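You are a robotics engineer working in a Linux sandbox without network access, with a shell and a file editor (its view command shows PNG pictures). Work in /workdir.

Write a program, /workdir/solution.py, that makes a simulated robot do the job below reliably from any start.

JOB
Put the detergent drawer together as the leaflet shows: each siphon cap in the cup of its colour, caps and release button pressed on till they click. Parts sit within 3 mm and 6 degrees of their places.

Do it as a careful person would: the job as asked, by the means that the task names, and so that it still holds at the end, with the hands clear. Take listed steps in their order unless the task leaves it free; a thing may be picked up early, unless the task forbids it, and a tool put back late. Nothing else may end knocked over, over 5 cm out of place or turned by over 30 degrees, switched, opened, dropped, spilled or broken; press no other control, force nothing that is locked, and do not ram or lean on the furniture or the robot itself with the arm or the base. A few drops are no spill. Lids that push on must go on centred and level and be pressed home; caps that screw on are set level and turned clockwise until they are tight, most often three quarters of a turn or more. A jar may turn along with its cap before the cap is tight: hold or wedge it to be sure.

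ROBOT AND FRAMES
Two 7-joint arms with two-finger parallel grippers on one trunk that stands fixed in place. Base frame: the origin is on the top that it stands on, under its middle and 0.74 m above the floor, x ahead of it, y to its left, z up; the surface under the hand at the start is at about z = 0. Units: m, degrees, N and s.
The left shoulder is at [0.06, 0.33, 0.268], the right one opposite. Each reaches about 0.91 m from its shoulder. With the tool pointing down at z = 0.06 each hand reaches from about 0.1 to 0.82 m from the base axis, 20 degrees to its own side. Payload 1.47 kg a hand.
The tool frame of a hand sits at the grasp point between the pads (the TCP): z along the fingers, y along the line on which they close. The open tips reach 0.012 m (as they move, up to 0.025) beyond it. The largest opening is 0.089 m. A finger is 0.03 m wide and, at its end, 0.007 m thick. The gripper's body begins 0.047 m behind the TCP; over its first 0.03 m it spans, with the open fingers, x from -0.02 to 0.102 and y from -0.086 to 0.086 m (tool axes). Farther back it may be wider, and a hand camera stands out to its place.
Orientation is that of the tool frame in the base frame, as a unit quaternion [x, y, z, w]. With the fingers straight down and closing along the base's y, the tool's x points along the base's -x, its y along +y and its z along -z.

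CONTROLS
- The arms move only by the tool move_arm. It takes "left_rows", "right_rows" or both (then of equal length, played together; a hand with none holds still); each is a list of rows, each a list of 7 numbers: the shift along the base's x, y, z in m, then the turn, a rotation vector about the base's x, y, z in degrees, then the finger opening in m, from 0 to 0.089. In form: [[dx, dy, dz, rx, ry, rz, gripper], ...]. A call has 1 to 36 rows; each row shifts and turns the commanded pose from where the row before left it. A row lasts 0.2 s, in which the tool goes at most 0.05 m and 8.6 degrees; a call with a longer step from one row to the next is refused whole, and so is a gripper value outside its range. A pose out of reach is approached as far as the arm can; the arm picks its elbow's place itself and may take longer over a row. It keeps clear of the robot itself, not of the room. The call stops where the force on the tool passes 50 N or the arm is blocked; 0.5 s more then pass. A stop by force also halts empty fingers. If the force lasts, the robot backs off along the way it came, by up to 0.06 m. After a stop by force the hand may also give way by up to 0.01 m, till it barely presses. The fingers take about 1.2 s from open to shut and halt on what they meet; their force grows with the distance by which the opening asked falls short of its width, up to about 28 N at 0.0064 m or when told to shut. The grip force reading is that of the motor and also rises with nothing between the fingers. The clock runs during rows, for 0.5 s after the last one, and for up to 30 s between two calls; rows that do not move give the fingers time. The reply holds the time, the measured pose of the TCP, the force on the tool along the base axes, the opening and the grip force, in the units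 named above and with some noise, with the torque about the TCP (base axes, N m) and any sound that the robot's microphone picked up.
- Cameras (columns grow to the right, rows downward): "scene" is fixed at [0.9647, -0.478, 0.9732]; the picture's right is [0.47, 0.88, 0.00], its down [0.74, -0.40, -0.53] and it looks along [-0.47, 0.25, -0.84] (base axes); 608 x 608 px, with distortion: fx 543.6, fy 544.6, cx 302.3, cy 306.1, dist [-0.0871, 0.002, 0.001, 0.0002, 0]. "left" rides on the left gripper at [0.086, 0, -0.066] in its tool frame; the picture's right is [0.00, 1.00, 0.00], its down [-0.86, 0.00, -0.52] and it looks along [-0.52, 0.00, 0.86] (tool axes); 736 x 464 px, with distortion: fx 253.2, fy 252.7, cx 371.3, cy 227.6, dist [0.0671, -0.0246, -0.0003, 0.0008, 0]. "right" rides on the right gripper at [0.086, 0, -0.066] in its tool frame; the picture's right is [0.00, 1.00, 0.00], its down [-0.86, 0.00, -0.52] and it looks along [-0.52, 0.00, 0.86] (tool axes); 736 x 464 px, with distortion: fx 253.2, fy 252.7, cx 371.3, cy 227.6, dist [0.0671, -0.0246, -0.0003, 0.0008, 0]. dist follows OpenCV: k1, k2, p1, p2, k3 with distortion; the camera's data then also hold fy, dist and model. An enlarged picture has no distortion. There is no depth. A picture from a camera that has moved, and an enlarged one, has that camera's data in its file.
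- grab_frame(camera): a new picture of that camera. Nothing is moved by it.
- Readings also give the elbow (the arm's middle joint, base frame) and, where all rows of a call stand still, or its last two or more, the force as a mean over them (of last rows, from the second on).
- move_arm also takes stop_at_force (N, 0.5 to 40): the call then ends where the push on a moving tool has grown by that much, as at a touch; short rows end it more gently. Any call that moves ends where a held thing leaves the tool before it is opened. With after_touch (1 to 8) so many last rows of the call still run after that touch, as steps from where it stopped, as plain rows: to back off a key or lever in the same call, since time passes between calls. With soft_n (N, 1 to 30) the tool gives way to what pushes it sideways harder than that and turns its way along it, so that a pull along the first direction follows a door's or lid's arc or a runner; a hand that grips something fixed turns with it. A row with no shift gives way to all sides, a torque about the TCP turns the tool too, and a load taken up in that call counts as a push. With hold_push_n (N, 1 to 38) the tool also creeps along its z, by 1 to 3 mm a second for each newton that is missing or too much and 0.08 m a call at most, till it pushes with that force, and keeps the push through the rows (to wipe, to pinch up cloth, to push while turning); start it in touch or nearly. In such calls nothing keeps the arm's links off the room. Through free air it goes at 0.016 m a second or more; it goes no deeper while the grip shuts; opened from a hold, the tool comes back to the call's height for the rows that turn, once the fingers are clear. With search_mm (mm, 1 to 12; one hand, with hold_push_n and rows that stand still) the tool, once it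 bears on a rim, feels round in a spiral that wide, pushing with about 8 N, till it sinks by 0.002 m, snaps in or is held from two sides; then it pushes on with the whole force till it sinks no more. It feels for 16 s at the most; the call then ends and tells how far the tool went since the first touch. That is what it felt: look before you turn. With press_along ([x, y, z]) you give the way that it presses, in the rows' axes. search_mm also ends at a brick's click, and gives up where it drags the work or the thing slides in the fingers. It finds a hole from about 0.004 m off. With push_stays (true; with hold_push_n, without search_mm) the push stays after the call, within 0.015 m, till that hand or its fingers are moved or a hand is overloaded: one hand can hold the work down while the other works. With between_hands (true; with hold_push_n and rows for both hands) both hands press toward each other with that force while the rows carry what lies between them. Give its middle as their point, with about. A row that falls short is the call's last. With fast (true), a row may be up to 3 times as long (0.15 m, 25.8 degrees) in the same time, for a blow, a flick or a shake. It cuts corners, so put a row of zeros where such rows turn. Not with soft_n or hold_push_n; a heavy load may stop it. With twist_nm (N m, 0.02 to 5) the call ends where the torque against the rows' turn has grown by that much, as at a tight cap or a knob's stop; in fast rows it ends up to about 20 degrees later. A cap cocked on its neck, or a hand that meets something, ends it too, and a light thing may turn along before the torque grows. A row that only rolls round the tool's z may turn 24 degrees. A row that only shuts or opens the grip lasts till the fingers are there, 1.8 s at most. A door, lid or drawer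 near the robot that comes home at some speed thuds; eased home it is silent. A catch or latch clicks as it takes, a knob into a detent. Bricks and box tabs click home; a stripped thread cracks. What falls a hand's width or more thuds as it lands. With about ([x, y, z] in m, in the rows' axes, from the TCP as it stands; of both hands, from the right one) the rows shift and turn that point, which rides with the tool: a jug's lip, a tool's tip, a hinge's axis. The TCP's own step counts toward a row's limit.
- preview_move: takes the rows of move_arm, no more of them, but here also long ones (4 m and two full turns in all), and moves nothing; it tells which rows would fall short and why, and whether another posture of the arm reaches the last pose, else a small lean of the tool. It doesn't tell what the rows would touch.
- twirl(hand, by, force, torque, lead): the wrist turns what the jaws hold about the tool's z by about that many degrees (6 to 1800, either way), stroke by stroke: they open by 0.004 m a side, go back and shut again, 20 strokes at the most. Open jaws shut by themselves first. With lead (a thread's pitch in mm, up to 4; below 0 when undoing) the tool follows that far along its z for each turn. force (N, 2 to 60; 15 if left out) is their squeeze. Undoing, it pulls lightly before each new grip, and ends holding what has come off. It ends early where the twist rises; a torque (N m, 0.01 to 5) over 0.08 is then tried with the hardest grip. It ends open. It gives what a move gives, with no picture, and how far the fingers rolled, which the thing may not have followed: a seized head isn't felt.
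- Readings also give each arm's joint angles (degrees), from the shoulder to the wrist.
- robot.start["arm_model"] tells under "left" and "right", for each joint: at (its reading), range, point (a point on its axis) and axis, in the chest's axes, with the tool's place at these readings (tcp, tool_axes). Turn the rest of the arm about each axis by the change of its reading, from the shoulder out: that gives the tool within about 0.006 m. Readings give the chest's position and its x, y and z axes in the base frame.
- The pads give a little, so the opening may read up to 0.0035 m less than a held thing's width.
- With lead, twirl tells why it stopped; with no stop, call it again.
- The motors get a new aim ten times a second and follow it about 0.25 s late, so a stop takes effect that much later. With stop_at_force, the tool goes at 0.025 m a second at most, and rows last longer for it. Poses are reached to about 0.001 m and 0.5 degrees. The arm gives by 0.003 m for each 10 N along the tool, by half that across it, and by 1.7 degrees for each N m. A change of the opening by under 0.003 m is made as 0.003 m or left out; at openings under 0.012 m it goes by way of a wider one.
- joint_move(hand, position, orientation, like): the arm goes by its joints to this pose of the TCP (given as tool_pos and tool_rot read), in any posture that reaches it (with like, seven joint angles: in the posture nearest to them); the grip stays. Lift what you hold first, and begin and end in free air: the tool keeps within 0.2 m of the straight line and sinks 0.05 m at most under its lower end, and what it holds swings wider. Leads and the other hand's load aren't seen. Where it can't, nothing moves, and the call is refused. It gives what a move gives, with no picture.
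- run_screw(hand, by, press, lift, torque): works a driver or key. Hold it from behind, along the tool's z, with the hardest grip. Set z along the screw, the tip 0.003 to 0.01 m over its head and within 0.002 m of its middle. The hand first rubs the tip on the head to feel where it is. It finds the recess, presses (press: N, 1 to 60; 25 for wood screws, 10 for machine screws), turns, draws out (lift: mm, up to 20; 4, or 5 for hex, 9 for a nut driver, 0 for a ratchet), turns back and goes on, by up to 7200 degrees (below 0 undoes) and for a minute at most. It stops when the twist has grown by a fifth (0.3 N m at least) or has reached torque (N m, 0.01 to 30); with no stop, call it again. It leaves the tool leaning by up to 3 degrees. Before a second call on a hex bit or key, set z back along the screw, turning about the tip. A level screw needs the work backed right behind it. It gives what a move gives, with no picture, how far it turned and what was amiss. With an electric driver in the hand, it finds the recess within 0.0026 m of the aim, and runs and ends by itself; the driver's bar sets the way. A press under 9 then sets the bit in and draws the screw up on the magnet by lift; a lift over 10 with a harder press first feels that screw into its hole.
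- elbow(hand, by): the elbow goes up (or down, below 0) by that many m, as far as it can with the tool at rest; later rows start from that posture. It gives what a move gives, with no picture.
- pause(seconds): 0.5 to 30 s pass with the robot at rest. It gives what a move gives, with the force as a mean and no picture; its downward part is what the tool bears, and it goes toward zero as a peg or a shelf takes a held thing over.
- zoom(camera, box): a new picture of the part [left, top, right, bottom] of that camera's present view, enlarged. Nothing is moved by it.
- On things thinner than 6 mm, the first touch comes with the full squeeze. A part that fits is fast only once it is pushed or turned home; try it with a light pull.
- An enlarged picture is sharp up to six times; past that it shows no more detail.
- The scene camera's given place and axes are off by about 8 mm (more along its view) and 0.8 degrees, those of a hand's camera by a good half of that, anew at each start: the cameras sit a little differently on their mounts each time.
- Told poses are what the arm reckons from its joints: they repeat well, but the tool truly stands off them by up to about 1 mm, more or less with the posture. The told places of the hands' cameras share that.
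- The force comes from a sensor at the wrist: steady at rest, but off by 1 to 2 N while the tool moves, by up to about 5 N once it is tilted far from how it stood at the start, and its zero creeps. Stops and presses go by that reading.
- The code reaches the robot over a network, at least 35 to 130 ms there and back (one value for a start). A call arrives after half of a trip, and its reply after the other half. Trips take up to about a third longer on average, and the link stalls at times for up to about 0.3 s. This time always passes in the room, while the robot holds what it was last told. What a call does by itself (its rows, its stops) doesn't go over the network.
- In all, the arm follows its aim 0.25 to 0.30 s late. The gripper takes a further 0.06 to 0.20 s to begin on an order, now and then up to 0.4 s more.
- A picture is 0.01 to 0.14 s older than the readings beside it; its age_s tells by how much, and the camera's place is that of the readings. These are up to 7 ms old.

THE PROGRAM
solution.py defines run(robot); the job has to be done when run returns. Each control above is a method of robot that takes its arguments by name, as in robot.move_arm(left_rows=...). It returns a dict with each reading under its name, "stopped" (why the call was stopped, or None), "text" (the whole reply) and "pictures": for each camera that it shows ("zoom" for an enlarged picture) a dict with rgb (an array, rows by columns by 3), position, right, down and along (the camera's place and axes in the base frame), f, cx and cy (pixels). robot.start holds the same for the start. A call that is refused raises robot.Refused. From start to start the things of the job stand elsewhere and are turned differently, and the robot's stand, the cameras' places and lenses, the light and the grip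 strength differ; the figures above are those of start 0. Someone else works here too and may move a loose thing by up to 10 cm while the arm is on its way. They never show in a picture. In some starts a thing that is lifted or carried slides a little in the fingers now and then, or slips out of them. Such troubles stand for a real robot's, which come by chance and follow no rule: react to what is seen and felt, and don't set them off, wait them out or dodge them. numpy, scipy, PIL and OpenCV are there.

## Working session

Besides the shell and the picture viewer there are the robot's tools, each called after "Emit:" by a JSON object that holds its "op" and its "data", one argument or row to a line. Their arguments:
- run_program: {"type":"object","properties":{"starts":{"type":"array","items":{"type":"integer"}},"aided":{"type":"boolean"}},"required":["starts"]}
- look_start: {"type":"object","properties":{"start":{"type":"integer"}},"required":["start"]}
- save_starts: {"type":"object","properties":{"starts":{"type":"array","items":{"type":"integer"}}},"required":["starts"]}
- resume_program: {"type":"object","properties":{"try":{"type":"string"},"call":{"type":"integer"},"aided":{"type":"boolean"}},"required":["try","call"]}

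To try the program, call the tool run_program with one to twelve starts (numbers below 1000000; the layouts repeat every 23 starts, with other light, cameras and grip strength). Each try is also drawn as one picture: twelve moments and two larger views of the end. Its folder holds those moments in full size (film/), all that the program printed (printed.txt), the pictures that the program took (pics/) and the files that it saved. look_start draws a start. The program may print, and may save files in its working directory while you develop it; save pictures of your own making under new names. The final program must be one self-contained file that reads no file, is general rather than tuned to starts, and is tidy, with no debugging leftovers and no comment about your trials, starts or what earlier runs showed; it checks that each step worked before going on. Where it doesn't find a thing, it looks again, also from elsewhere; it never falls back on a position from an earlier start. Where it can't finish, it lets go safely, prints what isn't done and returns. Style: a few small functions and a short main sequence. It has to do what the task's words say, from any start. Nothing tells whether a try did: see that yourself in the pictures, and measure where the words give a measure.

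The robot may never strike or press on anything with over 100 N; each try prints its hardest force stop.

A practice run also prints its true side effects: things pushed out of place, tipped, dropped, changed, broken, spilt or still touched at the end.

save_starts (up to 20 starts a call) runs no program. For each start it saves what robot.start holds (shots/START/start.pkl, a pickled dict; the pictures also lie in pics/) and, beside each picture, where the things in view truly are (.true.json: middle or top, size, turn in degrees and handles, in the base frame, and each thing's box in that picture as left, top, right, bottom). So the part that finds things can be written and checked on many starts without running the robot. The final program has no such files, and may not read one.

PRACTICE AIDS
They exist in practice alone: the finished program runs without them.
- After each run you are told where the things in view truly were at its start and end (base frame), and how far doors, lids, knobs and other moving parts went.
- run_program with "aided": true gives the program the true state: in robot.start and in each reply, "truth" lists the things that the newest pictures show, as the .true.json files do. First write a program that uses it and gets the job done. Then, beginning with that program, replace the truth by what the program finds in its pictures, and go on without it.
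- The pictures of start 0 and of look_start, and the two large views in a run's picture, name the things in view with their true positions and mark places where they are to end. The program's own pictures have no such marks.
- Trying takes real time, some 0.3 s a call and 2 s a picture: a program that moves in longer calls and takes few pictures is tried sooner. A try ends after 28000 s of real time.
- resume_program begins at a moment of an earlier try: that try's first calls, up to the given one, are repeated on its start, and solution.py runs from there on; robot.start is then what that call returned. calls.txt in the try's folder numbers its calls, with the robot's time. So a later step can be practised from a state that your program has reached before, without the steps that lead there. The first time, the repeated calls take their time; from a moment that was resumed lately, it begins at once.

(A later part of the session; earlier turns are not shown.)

```bash
cd /workdir; ls; wc -l src/*.py; cat src/f_job.py
```

```text
__pycache__
build.sh
dev.py
pics
runs
shots
sol.py
sol_clean_042.py
sol_clean_054.py
sol_clean_057.py
solution.py
src
src_bak_027
src_bak_029
src_bak_031
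src_bak_035
src_bak_040
src_bak_049
src_bak_053
start0
tmp
   360 src/a_base.py
   355 src/b_robot.py
   435 src/c_vision.py
   336 src/d_scene.py
   269 src/e_plan.py
   287 src/f_job.py
   142 src/tail.py
  2184 total


# ---------------------------------------------------------------- handling

TOUCH = 5
IN_PLACE = 2.5


def approach(bench, planner):
    """Brings the hand over the part and makes sure of its pose. Returns the grasp's number and the tool's pose."""
    arm, part = bench.arm, planner.part
    for _ in range(6):
        planner.look_ahead()
        cost, number, tool = planner.best_pick(part.T)
        if np.isinf(cost):
            if planner.daring:
                break
            planner.dare()
            continue
        width, planned = planner.grasps.width[number], part.T
        postures, cost = planner.reach(tool[None], hand_boxes(width, min(89, width + PLAY)))
        if np.isfinite(cost[0]):
            if arm.clearance(postures, arm.boxes())[0] < 15:
                arm.open_to(width + PLAY)
            arm.travel(postures[0])
            stayed = bench.look(part)
            if part.apart(planned, part.T) > 4:
                continue
            if not stayed:
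                arm.travel(postures[0])
            tool = part.twin(part.T, planned) @ inv(planned) @ tool
            if arm.can_dip(tool):
                return number, tool
            arm.bar(postures[0])
        planner.shun(number, 3)
    roomy = planner.roomy
    pushing = (planner.fetched or not roomy) and not over_seat(part) and planner.best_push()
    if roomy and not pushing:
        raise OutOfReach('it is out of reach')
    part.known, part.astray = False, True
    if pushing:
        push(arm, *pushing)
    raise Setback('the fingers had no room to take it')


def push(arm, tool, posture, shift):
    """Pushes a part out of a corner with the shut fingertips."""
    arm.open_to(0)
    arm.travel(posture)
    if arm.can_dip(tool) and arm.move(tool, 25, stop_at_force=TOUCH):
        arm.move(shift @ tool, 15, stop_at_force=4)
    arm.withdraw()


def pick_up(bench, planner):
    """Takes the part and lifts it."""
    arm, part = bench.arm, planner.part
    number, tool = approach(bench, planner)
    width, grip = planner.grasps.width[number], inv(planner.grasps.tool[number])
    part.T = before = tool @ grip
    planner.shun(number, .2)
    fingers = carry(tool, corners(hand_boxes(width, min(89, width + PLAY))[:2]))
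    clear = carry(part.T, corners(part.outer))[:, 2].max() - fingers[:, 2].min() + 8
    arm.opening = min(89, width + PLAY)
    arm.move(raised(tool, clear), 50)
    if not bench.track(part, [2 * UNMOVED, ON_TABLE * .6]) or part.apart(before, part.T) > 4:
        part.known = False
        planner.shun(number, .5)
        raise Setback('it is not where it was')
    tool = part.twin(part.T, before) @ inv(grip)
    if norm(difference(arm.T, tool)[0][:2]) > 1.2 or abs(arm.width - arm.opening) > 1.5:
        arm.move(raised(tool, clear))
    part.known, part.astray = False, True
    down = arm.move(tool, 20, stop_at_force=TOUCH) or norm(difference(arm.T, tool)[0]) < 3.5
    if down:
        arm.open_to(0)
    if not (down and max(.6, width - 4) < arm.width < width + 2.5):
        planner.shun(number, 2.5)
        raise Setback('the fingers missed it' if down else 'the hand met something on its way down')
    arm.load, arm.grip, arm.held = part, grip, arm.width
    part.known, part.astray = True, False
    if over_seat(part):
        draw_out(bench)
    arm.rise()
    bench.track_load()


def draw_out(bench):
    """Lifts the held part off its seat. If the drawer comes along, puts it back and lets go."""
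    arm, part, start = bench.arm, bench.arm.load, bench.arm.T
    arm.move(raised(start, max(30, part.home()[2, 3] + part.entry + 4 - part.T[2, 3])), 30)
    if not bench.track(bench.drawer, [UNMOVED, ON_TABLE * .6]):
        arm.move(start, 15, stop_at_force=8)
        part.known, part.astray = False, True
        let_go(arm)
        raise Setback('it sticks in the drawer')


def let_go(arm):
    """Opens the fingers a little and draws them straight up."""
    arm.load = None
    if arm.opening < 80:
        arm.open_to(arm.width + PLAY)
    arm.withdraw()


def set_down(bench, planner):
    """Puts the held part on a free place, so that it can be taken anew."""
    arm, part = bench.arm, planner.part
    posture, target, last = planner.best_set_down()
    arm.travel(posture)
    for height in (12, 3):
        part.known = bench.track_load()
        height = height if part.known else 40
        if not arm.move(raised(part.twin(target, part.T) @ inv(arm.grip), height), 80, stop_at_force=8):
            break
    arm.move(raised(arm.T, -3 - height), 4 + height / 4, stop_at_force=2)
    part.T = part.twin(last, part.T)
    if not part.known or part.apart(target, last) > 1:
        part.known, part.astray = False, True
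    let_go(arm)


def line_up(bench, part, offset):
    """Holds the part at an offset from its seat, by sight of both."""
    arm = bench.arm
    for _ in range(4):
        bench.track_drawer()
        view = bench.view_of(part, *[part.host] * (part.host is not bench.drawer))
        if part.host is not bench.drawer:
            bench.track(part.host, [SNUG], view)
        if not bench.track_load(view):
            return False
        target = pose(offset) @ part.twin(part.home(), part.T)
        off = part.apart(part.T, target)
        if off > .5:
            arm.move(target @ inv(arm.grip), 80)
        if off < 3:
            return True


def lower(arm, depth):
    """Lowers the held part by feel, and wiggles it where it catches. Tells whether it went down by depth."""
    goal = arm.T[2, 3] - depth
    for size in (1, 1.5, 2, None):
        arm.move(raised(arm.T, goal - arm.T[2, 3]), 6, stop_at_force=2.5)
        if arm.T[2, 3] < goal + 2.5 or not size:
            return arm.T[2, 3] < goal + 4
        arm.wiggle(size, 2.5)
        arm.move(raised(arm.T, 1.5))


def insert(bench, part, posture, height):
    """Lowers the held part into its seat and lets go there, or where it jams past halfway. Tells whether it went in.

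    Later attempts aim a little nearer to the camera and farther from it, as that is what the camera tells least well.
    """
    arm, height = bench.arm, max(height, 6 * part.clicks)
    arm.travel(posture)
    for aside in (0, 2, -2):
        if not line_up(bench, part, aside * unit(arm.T[:3, 0] * [1, 1, 0]) + (part.entry + 4) * Z):
            break
        down = lower(arm, part.entry + 4 - height)
        bench.track_load()
        if over_seat(part, 1 if down else .5):
            let_go(arm)
            return True
        draw_out(bench)
    return False


def over_seat(part, share=1):
    """Whether the part stands about straight in its seat, with at most that share of the way in still to go."""
    home = part.twin(part.home(), part.T)
    shift = part.centre() - part.centre(home)
    return norm(shift[:2]) < 4 and shift[2] < share * part.entry and norm(difference(home, part.T)[1]) < 7


def press(arm, part, tool, posture):
    """Presses the part home with the shut fingertips. Tells whether it clicked, or was felt at the right height."""
    above = max(0, part.T[2, 3] - part.home()[2, 3]) + 6
    arm.open_to(0)
    arm.travel(posture)
    arm.move(raised(tool, above), 40)
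    for force in (25, 40, None) if part.clicks else (10, 25):
        arm.move(raised(arm.T, tool[2, 3] - 20 - arm.T[2, 3]), 8, **{'stop_at_force': force} if force else {})
        home = arm.clicked or abs(arm.T[2, 3] - tool[2, 3]) < 2
        if arm.clicked or home and not part.clicks:
            break
    arm.withdraw()
    return home


def look_at_seat(bench, part):
    """Measures the drawer and a part that should be in its seat. Tells whether the part was seen."""
    bench.track_drawer()
    tries = [(part.twin(part.home(), part.T), SNUG, 0), (part.T, LOOSE, 1), (part.T, ASKEW, 1)]
    found = best_fit(bench.view_of(part, margin=12), part, tries, bench.others(part))
    if found.quality > SEEN:
        part.seen_at(found.T)
    return found.quality > SEEN


def settle(bench, planner):
    """Makes sure that a part over its seat is home: by sight, and by pressing if it has to click or is in doubt."""
    part = planner.part
    seen = look_at_seat(bench, part)
    if not seen or part.clicks or part.apart(part.T, part.home()) > IN_PLACE:
        pressing = over_seat(part) and planner.best_press()
        if not (pressing and press(bench.arm, part, *pressing)):
            part.known, part.astray = seen and not pressing, True
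            return False
        part.T = part.twin(part.home(), part.T)
    bench.drawer.riders.append(part)
    return True


def fetch(bench, planner):
    """Has the other arm move the part to where the working arm can take it."""
    planner.fetched = True
    try:
        bench.change_arms()
        if (bench.arm.mount == np.eye(4)).all():
            bench.calibrate()
        pick_up(bench, planner)
        set_down(bench, planner)
    finally:
        put_away(bench.arm)
        bench.change_arms()


def fit_part(bench, part):
    """Works on one part till it is seen in its seat."""
    arm, planner = bench.arm, Planner(bench, part)
    for _ in range(16):
        try:
            bench.find([bench.drawer] if part.astray or arm.load else [bench.drawer, part])
            if not (part.known or arm.load):
                bench.find_stray(part)
            if not arm.load and over_seat(part) and settle(bench, planner):
                return
            if not arm.load:
                try:
                    pick_up(bench, planner)
                except OutOfReach:
                    fetch(bench, planner)
                    continue
            number = planner.held()
            direct = planner.direct[number] < planner.onward[number] + .5
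            seating = direct and planner.best_seating()
            if not (seating and insert(bench, part, *seating)):
                planner.shun(number, 2 * direct)
                set_down(bench, planner)
        except (Setback, bench.robot.Refused) as setback:
            print(f'{part.name}: {setback}')
            recover(arm)
    raise Setback(f'the {part.name} could not be fitted')


def recover(arm):
    """Gets the hand clear after a setback."""
    with contextlib.suppress(Setback):
        if arm.load:
            return arm.rise()
    with contextlib.suppress(Setback):
        if not arm.load:
            let_go(arm)


def put_away(arm):
    """Lowers whatever the hand still holds till it rests on something, and lets go."""
    with contextlib.suppress(Setback):
        if arm.load:
            arm.move(raised(arm.T, -arm.T[2, 3]), 12, stop_at_force=3)
            arm.load.known, arm.load = False, None
    recover(arm)


def run(robot):
    bench = Bench(robot)
    try:
        bench.take_stock()
        for part in bench.parts:
            fit_part(bench, part)
    except (Setback, robot.Refused) as setback:
        print(f'{setback}; not done:', ', '.join(part.name for part in bench.parts if part not in bench.drawer.riders))
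    put_away(bench.arm)
```

```bash
cd /workdir; cat src/e_plan.py
```

```text
# ---------------------------------------------------------------- planning

PLAY = 8
Grasp = namedtuple('Grasp', 'tool width cost')
Stand = namedtuple('Stand', 'first last down_cost up_cost')


def grasps_of(part):
    """The ways to hold a part: the tool's poses in the part's frame, the widths, and costs for a poor hold."""
    found, least_area = [], 36 if len(part.twins) > 2 else 9
    for axis, box, extra in part.handles:
        middle, half = as_boxes([box])[0]
        width, face = 2 * half[axis], np.where(np.arange(3) == axis, 0, half)
        patch = np.unique(np.array(list(itertools.product(np.linspace(-.93, .93, 14), repeat=3))) * face, axis=0)
        upright = pose(turn=[-90 * Z, 0 * Z, 90 * X][axis]) @ spins(180)[:, None] @ spins(15, Y)
        turns, depth, aside = (np.array(column) for column in zip(*itertools.product(
            upright.reshape(-1, 4, 4), range(3, 19, 2), range(-12, 13, 6))))
        tip = fingertip(width)
        tools = turns @ pose(np.c_[aside, 0 * depth, depth - tip - abs(turns[:, :3, 2]) @ face])
        local = carry(inv(tools), patch)
        on_pad = (abs(local[..., 0]) < 15.5) & (abs(local[..., 2] - tip + 19) < 18.5)
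        area = on_pad.mean(1) * 4 * face[face > 0].prod()
        tools = pose(middle) @ tools
        free = box_gap(hand_boxes(width, min(89, width + PLAY)), tools, part.boxes) > .25
        off_middle = abs(aside) / 40 + norm((middle - part.middle)[:2]) / 50
        cost = extra + 12 / np.sqrt(area + .1) + 90 / depth ** 2 + off_middle
        found += [Grasp(tools[k], width, cost[k]) for k in np.flatnonzero(free & (area > least_area))]
    return Grasp(*map(np.array, zip(*found)))


class Planner:
    """Weighs the ways to bring one part to its seat. All costs are infinite for what cannot be done."""

    def __init__(self, bench, part):
        self.bench, self.part, self.grasps = bench, part, grasps_of(part)
        self.twins = part.twins[::15] if len(part.twins) > 2 else part.twins
        self.arm, self.regrasp, self.daring, self.roomy, self.fetched = bench.arm, 3, False, False, False
        self.onward = self.direct = self.stand_cost = self.next_stand = None
        self.stands, self.used = [self.stand(np.array([rest]), 0) for rest in part.stands], []

    def stand(self, poses, risk):
        """A way to put the part down, given by its poses from being let go till it lies still."""
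        every = np.arange(len(self.grasps.cost))
        down, up = (self.by_width(self.lean_cost, T @ self.grasps.tool, every) for T in poses[[0, -1]])
        for T in poses[1:4]:
            live = np.flatnonzero(np.isfinite(down))
            down[live] += self.by_width(self.touch_cost, inv(T) @ poses[0] @ self.grasps.tool[live], live)
        return Stand(*pose(-self.part.centre(poses[-1]) * [1, 1, 0]) @ poses[[0, -1]], down + risk, up)

    def dare(self):
        """From now on the part may also be balanced on an edge, or toppled."""
        if not self.daring:
            self.stands += [self.stand(poses, 4 if (poses[0] == poses[-1]).all() else 8) for poses in self.part.falls()]
        self.daring = True

    def lean_cost(self, tools, boxes):
        """The cost of the tool's lean, on a bare table."""
        lean = np.degrees(np.arccos(np.clip(-tools[:, 2, 2], -1, 1)))
        height = lowest(tools, boxes)
        cost = (lean / 45) ** 2 + lean / 60 + (9 * tools[:, 2, 1]) ** 2 + 4 * (height < .6)
        return np.where((lean < 52) & (height > -1.2), cost, np.inf)

    def crowd_cost(self, tools, boxes):
        """The cost of coming near the other things."""
        gap = np.full(len(tools), 50.)
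        for other in self.bench.others(self.part):
            local = inv(other.T) @ tools
            near = np.flatnonzero(box_gap(boxes, local, other.outer) < 12) if norm(local[:, :3, 3]).min() < 350 else []
            if len(near):
                gap[near] = np.minimum(gap[near], box_gap(boxes, local[near], other.boxes))
        return np.where(gap > .8, 1 / np.maximum(gap, .8), np.inf)

    def touch_cost(self, local, boxes):
        """Infinite for the tool poses in the part's frame at which the hand meets the part."""
        return np.where(box_gap(boxes, local, self.part.boxes) > 0, 0, np.inf)

    def overhang_cost(self, tools, which):
        """Infinite for the grasps where the part itself is in the way of the hand coming straight down."""
        into_part = self.grasps.tool[which] @ inv(tools)
        return sum(self.by_width(self.touch_cost, into_part @ raised(tools, height), which)
                   for height in (3, 6, 9, 12, 15, 19, 24, 30, 37))

    def place_cost(self, tools, boxes):
        cost = self.lean_cost(tools, boxes)
        live = np.isfinite(cost)
        if live.any():
            cost[live] += self.crowd_cost(tools[live], boxes)
        return cost

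    def by_width(self, cost_of, tools, which):
        """A cost for the tool poses of the grasps numbered in which, each with the hand opened for that grasp."""
        cost, widths = np.empty(len(tools)), self.grasps.width[which]
        for width in np.unique(widths):
            cost[widths == width] = cost_of(tools[widths == width], hand_boxes(width, min(89, width + PLAY)))
        return cost

    def reach(self, tools, boxes, under=45):
        return self.bench.arm.reach(tools, boxes, HEADROOM + under - tools[:, 2, 3].clip(max=HEADROOM + under - 1))

    def reach_cost(self, tools, boxes):
        """The cost of the arm's posture; nearly equal poses are worked out only once."""
        keys = np.round(tools[:, :3].reshape(len(tools), -1) / ([.1, .1, .1, 25] * 3))
        _, first, back = np.unique(keys, axis=0, return_index=True, return_inverse=True)
        return self.reach(tools[first], boxes)[1][back.ravel()]

    def release_heights(self, tools, boxes):
        """For tool poses that seat the part: how high over them the fingers have room to let go, and the cost."""
        heights = np.arange(0, self.part.drop + 1, 3)
        cost = np.array([self.place_cost(raised(tools, height), boxes) + height / 8 for height in heights])
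        return heights[cost.argmin(0)], cost.min(0) + 2 * self.lean_cost(raised(tools, 50), boxes)

    def pairs(self, T, cost):
        """The tool poses of the grasps with a finite cost, for all twins of the part's pose T; and their numbers."""
        which = np.flatnonzero(np.isfinite(cost))
        return (T @ self.twins[:, None] @ self.grasps.tool[which]).reshape(-1, 4, 4), np.tile(which, len(self.twins))

    def seating_cost(self):
        """What it costs to seat the part directly with each grasp."""
        grasps, part = self.grasps, self.part
        steep = -grasps.tool[:, 2, 2] > (.99 if part.stands[0][2, 2] > .99 else .7)
        tools, which = self.pairs(part.home(), np.where(steep, 0, np.inf))
        cost = self.by_width(lambda *args: self.release_heights(*args)[1], tools, which)
        live = np.isfinite(cost)
        if live.any():
            cost[live] += self.by_width(self.reach_cost, raised(tools[live], -3), which[live])
        direct = np.full(len(grasps.cost), np.inf)
        np.minimum.at(direct, which, cost)
        return direct

    def look_ahead(self):
        """Works out what it costs to seat the part from each grasp on, directly or by way of set-downs."""
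        if self.bench.arm is self.arm:
            self.direct = self.seating_cost()
        _, _, down, up = map(np.array, zip(*self.stands))
        self.onward = self.direct
        for _ in range(4):
            self.stand_cost = (up + self.grasps.cost + self.onward).min(1)
            self.onward = np.minimum(self.direct, (down + self.stand_cost[:, None]).min(0) + self.regrasp)
        self.next_stand = (down + self.stand_cost[:, None]).argmin(0)

    def best_pick(self, T):
        """The best grasp on the part at pose T: its cost to the end, its number and the tool's pose.

        roomy then tells whether the hand would have room for any grasp, within reach or not.
        """
        tools, which = self.pairs(T, self.onward)
        cost = self.by_width(self.lean_cost, tools, which) + (self.grasps.cost + self.onward)[which]
        best, self.roomy = (np.inf, None, None), False
        order = np.argsort(cost)[:np.isfinite(cost).sum()]
        for chunk in (order[k:k + 150] for k in range(0, len(order), 150)):
            if cost[chunk[0]] + 1 > best[0]:
                break
            total = cost[chunk] + self.by_width(self.crowd_cost, tools[chunk], which[chunk])
            total += self.overhang_cost(tools[chunk], which[chunk])
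            chunk, total = chunk[np.isfinite(total)], total[np.isfinite(total)]
            if len(chunk):
                self.roomy = True
                total += self.by_width(self.reach_cost, tools[chunk], which[chunk])
                if total.min() < best[0]:
                    best = total.min(), which[chunk[total.argmin()]], tools[chunk[total.argmin()]]
        return best

    def held(self):
        """The number of the grasp that is most like the present hold."""
        arm = self.bench.arm
        shift, turn = difference(self.grasps.tool, inv(arm.grip))
        return (norm(shift) / 2 + norm(turn) + abs(self.grasps.width - arm.width)).argmin()

    def shun(self, number, cost):
        """Makes a grasp that has failed, and those turned like it, dearer."""
        turns = self.grasps.tool[:, :3, :3]
        self.grasps.cost[(turns * turns[number]).sum((1, 2)) > 2.99] += cost

    def best_seating(self):
        """For the part as it is held: the posture over the seat and the height at which to let go, or None."""
        arm, part = self.bench.arm, self.part
        tools = part.home() @ self.twins @ inv(arm.grip)
        boxes = hand_boxes(arm.width, arm.width + PLAY)
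        heights, cost = self.release_heights(tools, boxes)
        postures, reach_cost = arm.reach(raised(tools, heights), arm.boxes())
        best = (cost + reach_cost).argmin()
        return (postures[best], heights[best]) if np.isfinite(cost + reach_cost)[best] else None

    def best_press(self):
        """The pose of the shut hand that bears on the seated part from above, and the posture over it; or None."""
        part, boxes = self.part, hand_boxes(0, 0)
        on_top = np.array([Z] if part.clicks else [Z, Z + .7 * Y, Z - .7 * Y])
        tops = (part.boxes[:, 0] + part.boxes[:, 1] * on_top[:, None]).reshape(-1, 3)
        local = (pose(tops + fingertip(0) * Z)[:, None] @ spins(30) @ DOWN).reshape(-1, 4, 4)
        tools = part.twin(part.home(), part.T) @ local
        cost = self.crowd_cost(tools, boxes) + norm(local[:, :2, 3] - part.middle[:2]) / 20 - local[:, 2, 3] / 20
        live = np.flatnonzero(np.isfinite(cost) & (box_gap(boxes, raised(local, 2), part.boxes) > 1.5))
        postures, reach_cost = self.reach(tools[live], boxes) if len(live) else (None, [np.inf])
        best = (cost[live] + reach_cost).argmin() if len(live) else 0
        return (tools[live[best]], postures[best]) if np.isfinite(reach_cost[best]) else None

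    def beside(self, spin):
        """Poses of the shut hand, at many leans, from which a push along the x axis of spin meets the part."""
        part, boxes = self.part, hand_boxes(0, 0)
        hands = (LEANS[:, None] @ spins(90) @ DOWN).reshape(-1, 4, 4)
        tips = carry(hands, fingertip(0) * Z)[:, 0]
        hands = pose(-np.c_[tips[:, :2], lowest(hands, boxes)]) @ hands
        hands = (pose([-6 * Y, 0 * Y, 6 * Y])[:, None] @ hands).reshape(-1, 4, 4)
        foot = pose([*part.centre()[:2], lowest(part.T, part.cores) + 2.5]) @ spin
        tools = foot @ pose(-np.arange(part.radius + 45, 0, -2)[:, None] * X)[:, None] @ hands
        free = box_gap(boxes[:4], (inv(part.T) @ tools).reshape(-1, 4, 4), part.boxes).reshape(len(tools), -1) > 1
        return tools[(free.cumprod(0).sum(0) - 1).clip(0), np.arange(len(hands))]

    def best_push(self):
        """The shut hand's pose beside the part, the posture over it, and a push toward more room; or None."""
        part, boxes, pushes = self.part, hand_boxes(0, 0), []
        for spin in spins(15):
            tools, way = self.beside(spin), pose(np.outer([0, 10, 20, 30], spin[:3, 0]))
            cost = sum(self.crowd_cost(step @ tools, boxes) for step in way) + 4 * (1 + tools[:, 2, 2])
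            cost += self.crowd_cost(raised(way[1:] @ part.T, 3), part.cores).sum() + chance.uniform(0, 3)
            tools, cost = tools[np.isfinite(cost)], cost[np.isfinite(cost)]
            if len(cost):
                postures, reach_cost = self.reach(tools, boxes)
                cost += reach_cost + self.reach(way[-1] @ tools, boxes)[1]
                pushes.append((cost.min(), tools[cost.argmin()], postures[cost.argmin()], way[-1]))
        pushes = sorted((push for push in pushes if np.isfinite(push[0])), key=lambda push: push[0])[:5]
        totals = [cost + min(self.best_pick(shift @ part.T)[0], 40) for cost, *_, shift in pushes]
        return pushes[np.argmin(totals)][1:] if pushes else None

    def free_spots(self, shunned):
        """A few roomy places well within the arm's reach; for a part that can roll, far from the mast and the edges."""
        bench, berth = self.bench, 180 if len(self.part.twins) > 2 else 100
        spots = np.array(list(itertools.product(range(0, 800, 25), range(-800, 800, 25), [0])), float)
        spots = spots[bench.inside(spots) > self.part.radius + 100]
        solids = [(other.T, other.outer) for other in bench.others(self.part)] + bench.arm.room
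        room = np.min([ball_gap(carry(inv(T), spots[:, None] + 15 * Z), 0, boxes) for T, boxes in solids], 0)
        room = np.min([room, norm(spots) - berth, bench.inside(spots) + 100 - berth], 0)
        stretch = np.maximum(0, abs(norm(spots - bench.arm.base) - 400) - 80)
        score = np.minimum(room, self.part.radius + 80) - stretch / 2
        score -= norm(spots - self.part.centre()) / 25 + sum(50 * (norm(spots - spot) < 60) for spot in shunned)
        for _ in range(8):
            best = score.argmax()
            yield spots[best]
            score[norm(spots - spots[best]) < 60] = -np.inf

    def best_set_down(self):
        """For the part as it is held: the posture over a good place to put it, and its first and last pose there."""
        arm, index = self.bench.arm, self.next_stand[self.held()]
        self.regrasp += 2
        self.look_ahead()
        best, good = (np.inf, None), min(self.stand_cost[index], 99) + 3
        for rank, spot in enumerate(self.free_spots([spot for spot, used in self.used if used == index])):
            firsts, lasts = (pose(spot) @ spins(30) @ T for T in self.stands[index][:2])
            tools = firsts @ inv(arm.grip)
            boxes = np.vstack([hand_boxes(arm.width, min(89, arm.width + PLAY)), arm.boxes()[-1:]])
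            postures, cost = arm.reach(tools, boxes)
            cost += 5 * self.crowd_cost(tools, boxes + [0 * Z, [4, 4, 0]]) + rank / 5
            for k in np.argsort(cost)[:np.isfinite(cost).sum()]:
                total = cost[k] + min(self.best_pick(lasts[k])[0], 99)
                if total < best[0]:
                    best = total, postures[k], firsts[k], lasts[k]
                good += .15
                if best[0] < good:
                    break
            if best[0] < good:
                break
        if best[1] is None:
            self.dare()
            self.look_ahead()
            raise Setback('no place to put it down')
        self.used.append((self.part.centre(best[3]) * [1, 1, 0], index))
        return best[1:]
```

```bash
cd /workdir; cat src/d_scene.py
```

```text
# ---------------------------------------------------------------- knowing where things are

class Bench:
    """The table with its things, the arm that works there, and the ways of looking at them."""

    def __init__(self, robot):
        self.robot = robot
        self.arm, self.idle = Arm(robot, 'left'), Arm(robot, 'right')
        self.arm.other, self.idle.other = self.idle, self.arm
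        self.drawer, self.block = make_drawer(), make_block()
        self.parts = make_parts(self.drawer)
        self.things = [self.drawer, self.block, *self.parts]
        self.leaflet, self.table, self.overview = None, None, []
        self.scene_box = [0, 0, *robot.start['pictures']['scene']['rgb'].shape[1::-1]]
        self.spread = np.array([8, 8, 5, 1, 1, 6])

    def others(self, thing):
        return [other for other in self.things if other.known and other is not thing]

    def leaflet_solids(self):
        if self.leaflet is None:
            return []
        wedge = [(x, y, z) for x in (-218, 218) for y, z in ((-6, 0), (150, 275), (215, 0))]
        return [carry(self.leaflet, np.array(wedge))]

    def view(self, points=None, arm=None, with_leaflet=False):
        """A hand camera's picture, enlarged to just hold the points."""
        arm = arm or self.arm
        focal, centre, size = arm.lens
        middle, half, within = size / 2, size / 2, np.inf
        if points is not None:
            local = carry(inv(arm.T @ arm.camera @ arm.mount), points)
            pixels = np.clip(1.02 * focal * local[:, :2] / np.maximum(local[:, 2:], 5) + centre, 0, size)
            within = local[:, 2].max()
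            half = size / 2 * np.clip(((np.ptp(pixels, axis=0) + 12) / size).max(), 1 / 6, 1)
            middle = np.clip((pixels.min(0) + pixels.max(0)) / 2, half, size - half)
        box = np.clip([middle - half, middle + half], 0, size).ravel().tolist()
        view = View(self.robot.zoom(camera=arm.side, box=box)['pictures']['zoom'], arm.mount, arm.cast)
        arm.T = view.told @ inv(arm.camera)
        arm.bias = arm.T[:3, 3] - arm.told
        if arm.load:
            arm.load.T = arm.T @ arm.grip
        leaflet = [] if with_leaflet else self.leaflet_solids()
        view.leave_out(arm.solids(.7)[:-3] + arm.other.solids(6) + leaflet, within)
        return view

    def view_of(self, *things, margin=6):
        points = [carry(thing.T, corners(thing.outer + [0 * Z, [margin] * 3])) for thing in things]
        return self.view(np.vstack(points), with_leaflet=True)

    def scene_view(self):
        view = View(self.robot.zoom(camera='scene', box=self.scene_box)['pictures']['zoom'], np.eye(4), 0)
        view.leave_out(self.arm.solids(12) + self.idle.solids(12) + self.leaflet_solids())
        view.cast = colour_cast([view])
        return view

    def in_sight(self, tools, postures, spot):
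        """Whether the camera, at each tool pose, has a free line to the spot."""
        arm, eyes = self.arm, (tools @ CAMERA)[:, :3, 3]
        line = spot + np.linspace(.1, .8, 8)[:, None] * (eyes - spot)[:, None]
        fixed, own = arm.fixed_balls(), arm.balls(arm.frames(postures))[:, arm.link < 4]
        gaps = [(norm(line[:, :, None] - fixed[:, :3]) - fixed[:, 3]).min((1, 2)),
                (norm(line[:, :, None] - own[:, None]) - arm.radii[arm.link < 4]).min((1, 2)),
                *[ball_gap(carry(inv(T), line), 0, solid) for T, solid in arm.room]]
        return np.min(gaps, 0) > 20

    def has_view(self, spot):
        arm = self.arm
        x, y, depth = carry(inv(arm.T @ CAMERA), spot)[0]
        ray = (arm.T @ CAMERA)[:3, 3] - spot
        return (abs(x) < .9 * depth and -.65 * depth < y < .1 * depth and norm(ray) < 520 and ray[2] > .7 * norm(ray)
                and self.in_sight(arm.T[None], arm.q, spot)[0])

    def face(self, spot, distance, heading=None):
        """Points the hand at a spot from above; with a heading, so that the camera stands about on that side."""
        for further in (0, 70, 160):
            tools = (pose(spot) @ LEANS[:, None] @ spins(45) @ DOWN @ pose(-(distance + further) * Z)).reshape(-1, 4, 4)
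            postures, cost = self.arm.reach(tools, self.arm.boxes())
            cost += 4 * (1 + tools[:, 2, 2]) + np.where(self.in_sight(tools, postures, spot), 0, 5)
            if heading is not None:
                cost -= 3 * tools[:, :3, 0] @ pose(turn=heading * Z)[:3, 0]
            if np.isfinite(cost.min()):
                break
        self.arm.travel_to_best(postures, cost)
        self.arm.spread_fingers()

    def heading(self):
        return heading_of(self.arm.T)

    def survey(self):
        """Looks all round with both hands raised, and finds the leaflet and the side on which the work lies."""
        arms = self.arm, self.idle
        turns = [115 * np.sign(arm.q[6]) * arm.signs[6] * Z for arm in arms]
        views = {arm: [] for arm in arms}
        for step in range(3):
            rows = {}
            for arm, turn in zip(arms, turns):
                rows.update(arm.rows(0 * Z, turn, 5) if step else arm.rows((450 - arm.T[2, 3]) * Z, 0 * Z, 5))
            reply = self.robot.move_arm(**rows)
            for arm in arms:
                arm.read(reply)
            for arm in arms:
                views[arm].append(self.view(arm=arm))
        for arm in arms:
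            arm.cast = colour_cast(views[arm])
            for view in views[arm]:
                view.cast = arm.cast
        self.overview = [self.scene_view(), *views[self.arm], *views[self.idle]]
        self.leaflet = find_leaflet(self.overview)
        for view in self.overview:
            view.leave_out(self.leaflet_solids())
        self.table = find_table(self.overview, self.leaflet)
        self.fence()
        spots = [(*spot, vote) for colour in HUES for spot, vote in likely_spots(self.overview, colour)
                 if self.inside(spot) > 0]
        if sum(y * vote for _, y, _, vote in spots) < 0:
            self.arm, self.idle = self.idle, self.arm
        self.park(np.array(spots))
        return views[self.arm]

    def inside(self, spots):
        """How far the spots lie within the table's edges."""
        return (TABLE - abs(carry(inv(self.table), spots)))[:, :2].min(1)

    def fence(self):
        """Tells the arms where the leaflet, the wall behind the table and the neighbouring benches are."""
        end, back, _ = TABLE + [250, -30, 0]
        walls = as_boxes([(-3000, 3000, back, 3000, 0, 3000), (-3000, -end, -3000, 3000, 0, 3000),
                          (end, 3000, -3000, 3000, 0, 3000)])
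        self.arm.room = self.idle.room = [
            (self.leaflet @ LEAFLET_LEAN, LEAFLET), (self.leaflet, LEAFLET_FOOT), (self.table, walls)]

    def measure_leaflet(self):
        """Corrects the leaflet's place from close by."""
        board = Thing('leaflet', 'white', [(-210, 210, 0, 2, 0, 305, 0)])
        self.face(carry(self.leaflet, -40 * Y)[0], 300)
        view, spread = self.view(with_leaflet=True), ON_TABLE * [2, 2, 1, 1, 1, .5]
        found = fit([view], board, self.leaflet @ LEAFLET_LEAN, spread, self.others(None))
        if found.quality > .6:
            self.leaflet = found.T @ inv(LEAFLET_LEAN)
            self.fence()

    def park(self, spots):
        """Draws the idle arm in over its own foot, turned away from the spots of the work."""
        idle = self.idle
        places = pose(idle.base) @ spins(30)[:, None] @ pose([[250, 0, 380], [350, 0, 380]])
        tools = (places[:, :, None] @ spins(90) @ DOWN).reshape(-1, 4, 4)
        postures, cost = idle.reach(tools, idle.boxes())
        cost += 2 * np.exp(-abs(idle.clearance(postures, idle.boxes())) / 40) + 2 * (postures[:, 5] < 0)
        balls = np.concatenate([idle.balls(idle.frames(postures))[:, idle.link > 2], tools[:, None, :3, 3]], 1)
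        spots = np.vstack([spots, [*self.arm.base / 2, spots[:, 3].mean()]])
        distances = norm(balls[:, :, None, :2] - spots[:, :2]).min(1)
        cost += np.exp((400 - distances) / 100) @ spots[:, 3] / spots[:, 3].mean()
        idle.travel_to_best(postures, cost)

    def change_arms(self):
        """Parks the working arm and goes on with the other one."""
        self.arm, self.idle = self.idle, self.arm
        self.park(np.array([[*thing.centre(), 1] for thing in self.things if thing.T is not None]))

    def calibrate(self):
        """Finds how the camera truly sits on the hand, from the drawer as it shows from four sides."""
        self.find([self.drawer])
        drawer, arm, start = self.drawer, self.arm, self.heading()
        marks, sightings = corners(drawer.outer), []
        for heading in start + np.arange(1, 5) * 90:
            self.face(drawer.centre(), 170, heading)
            view = self.view_of(drawer, margin=18)
            found = best_fit(view, drawer, [(drawer.T, np.array([8, 8, 6, 2, 2, 3]), 0)] * 3, [])
            if found.quality < .7:
                drawer.known = False
                raise Setback('the drawer is not where it was')
            sightings.append((view.told, carry(inv(view.T) @ found.T, marks)))

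        def errors(x):
            placed = carry(pose(x[6:9], x[9] * Z), marks)
            misses = [(carry(told @ pose(x[:3], x[3:6]), seen) - placed).ravel() for told, seen in sightings]
            return np.concatenate([*misses, x[:3] / 10, x[3:6], x[8:9] * 3])

        x = least_squares(errors, [0] * 6 + [*drawer.T[:2, 3], 0, heading_of(drawer.T)]).x
        drawer.known = abs(errors(x)[:-7]).max() < 3
        if not drawer.known:
            raise Setback('the views of the drawer disagree')
        arm.mount, self.spread = pose(x[:3], x[3:6]), ON_TABLE
        drawer.seen_at(pose(x[6:9], x[9] * Z))

    def identify(self, things, spot, views):
        """Adds a view of a spot to the views, and tries which of the things lies there and how.

        Returns that thing, if any, and whether its pose is beyond doubt.
        """
        reach = max(thing.radius for thing in things) + 15
        views.append(self.view(spot + CORNERS * [reach, reach, 15] * .8))
        fits = [(found, thing) for thing in things if not thing.astray
                for found in recognise(views, thing, spot, self.spread, self.others(thing))]
        fits += [(fit(views, thing, thing.T, spread, self.others(thing)), thing) for thing in things
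                 if thing.known or thing.riders for spread in (2 * UNMOVED, self.spread)]
        best, thing = max(fits, key=lambda entry: entry[0].evidence, default=(None, None))
        if best is None or not convincing(best):
            return None, False
        thing.seen_at(best.T)
        rivals = [found.evidence for found, other in fits
                  if other is not thing or thing.apart(found.T, best.T) > thing.radius / 3]
        return thing, best.evidence > max(rivals, default=0) + 10

    def explained(self, spot, colour):
        """Whether a patch of colour belongs to a known thing or lies off the table."""
        things = [thing for thing in self.others(None)
                  if thing.colour == colour and (self.drawer.known or thing not in self.drawer.riders)]
        return self.inside(spot)[0] < 20 or spot[0] < -120 or any(
            ball_gap(carry(inv(thing.T), spot), 0, thing.outer) < 20 for thing in things)

    def unexplained(self, colour):
        return [spot for spot, _ in likely_spots(self.overview, colour) if not self.explained(spot, colour)]

    def find(self, things):
        """Finds those of the things that are not known: where they were, by the overview, then by looking round."""
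        for lap in range(3):
            for colour in dict.fromkeys(thing.colour for thing in things):
                last = [thing.spot() for thing in things if thing.colour == colour and thing.T is not None]
                spots = self.unexplained(colour)
                for spot in (last + spots)[:5 + 2 * lap]:
                    missing = [thing for thing in things if thing.colour == colour and not thing.known]
                    if missing and not self.explained(spot, colour):
                        try:
                            if lap or not self.has_view(spot):
                                self.face(spot, 260 - 30 * lap, chance.uniform(0, 360) if lap else None)
                            self.identify(missing, spot, [])
                        except Setback:
                            continue
            if all(thing.known for thing in things):
                return
            self.look_round(next(thing for thing in things if not thing.known), lap)
        missing = [thing for thing in things if not thing.known]
        for thing in missing:
            thing.astray = thing.T is not None and thing is not self.drawer
        raise Setback('not found: ' + ', '.join(thing.name for thing in missing))

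    def rummage(self, part, spot):
        """Looks from three sides for a part that is astray near a spot. Tells whether it was found."""
        views, reach = [], part.radius + 75
        for heading in self.heading() + np.array([0, 120, 240]):
            self.face(spot, 80 + reach / 2, heading)
            views.append(self.view(spot + CORNERS * [reach, reach, 15] * .8))
        if norm(self.drawer.centre() - spot) < 150:
            self.track(self.drawer, [UNMOVED, ON_TABLE * .6], views[-1])
        found = unearth(views, part, spot, self.others(part))
        if found.quality > SEEN - .07 and found.evidence > EVIDENT:
            part.seen_at(found.T)
        return part.known

    def find_stray(self, part):
        """Finds a part that is astray: where it was last, where its colour shows, or in another thing."""
        spots = [part.spot()]
        for lap in range(3):
            for spot in spots:
                with contextlib.suppress(Setback):
                    if self.rummage(part, spot):
                        return
            self.look_round(part, lap)
            spots = self.unexplained(part.colour)[:2]
            holders = [*carry(self.drawer.T, np.array([[-50, 0, 18], [50, 0, 18]])),
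                       *[other.centre() for other in self.others(part)[1:] if other not in self.drawer.riders]]
            spots += sorted(holders, key=lambda spot: norm(spot - part.centre()))[:2 + 2 * lap]
        raise Setback(f'not found: {part.name}')

    def look_round(self, thing, lap):
        """Takes a new overview, from over the thing's last place at first, and from farther off in later laps."""
        middle = np.append(self.arm.base[:2] / 2 + [280, 0], 0) if thing.T is None else thing.centre() * [1, 1, 0]
        self.overview = []
        for turn in (0, 180):
            heading = self.heading() + turn + 60 * lap
            self.face(middle + (lap > 1) * 150 * pose(turn=heading * Z)[:3, 0], 330, heading)
            self.overview.append(self.view())
        self.overview.append(self.scene_view())

    def look(self, thing):
        """Makes sure of a thing's pose from close by, and from other sides if in doubt. True if the hand stayed."""
        views = []
        for turn in (0, 90, 90):
            if turn:
                self.face(thing.centre(), 110, self.heading() + turn)
            seen, sure = self.identify([thing], thing.centre(), views)
            if not seen:
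                thing.known = False
                raise Setback(f'the {thing.name} is not where it was')
            if sure:
                break
        return len(views) == 1

    def track(self, thing, spreads, view=None):
        """Corrects a known thing's pose by a picture. Tells whether it was seen there."""
        tries = [(thing.T, spread, 1) for spread in spreads]
        found = best_fit(view or self.view_of(thing), thing, tries, self.others(thing))
        if convincing(found):
            thing.seen_at(found.T)
        return convincing(found)

    def track_drawer(self):
        before = self.drawer.T
        if not self.track(self.drawer, [UNMOVED, ON_TABLE * .6]) or self.drawer.apart(before, self.drawer.T) > 8:
            self.drawer.known = False
            raise Setback('the drawer is not where it was')

    def track_load(self, view=None):
        """Measures how the part sits in the fingers, where it may have slid or swung. Tells whether it was seen."""
        arm, part = self.arm, self.arm.load
        others, axes = self.others(part), arm.T[:3, :3]
        tries = [(part.T, GRIPPED, 0), (raised(part.T, -4), SLID, 1), (part.T, SHIFTED, 4), (part.T, SWUNG, 4)]
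        found = best_fit(view or self.view_of(part), part, tries, others, axes)
        seen = convincing(found)
        if not seen:
            pad = arm.T @ pose((fingertip(arm.width) - 5) * Z)
            swung = pad @ pose(turn=np.arange(-90, 91, 30)[:, None] * Y) @ inv(pad) @ part.T
            view = self.view(carry(swung, corners(part.outer)).reshape(-1, 3), with_leaflet=True)
            found = best_fit(view, part, [(T, SHIFTED, 0) for T in swung], others, axes)
            seen = found.quality > SEEN + .1 and found.evidence > EVIDENT
        if seen:
            part.seen_at(found.T)
        arm.grip = inv(arm.T) @ part.T
        return seen

    def take_stock(self):
        """Gets to know the leaflet, the camera and the places of all things."""
        views = self.survey()
        persist(self.calibrate, 4)
        for view in views:
            view.T = view.told @ self.arm.mount
        persist(self.measure_leaflet)
        divider, flap = self.parts[:2]
        flap.sunk = self.block.outer[0, :, 2].sum()
        persist(lambda: self.find(self.parts))
        self.block.seen_at(flap.T @ pose([0, 22 * np.sign(carry(inv(flap.T), divider.centre())[0, 1]), -8]))
        self.overview, flap.sunk = [], -np.inf
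```

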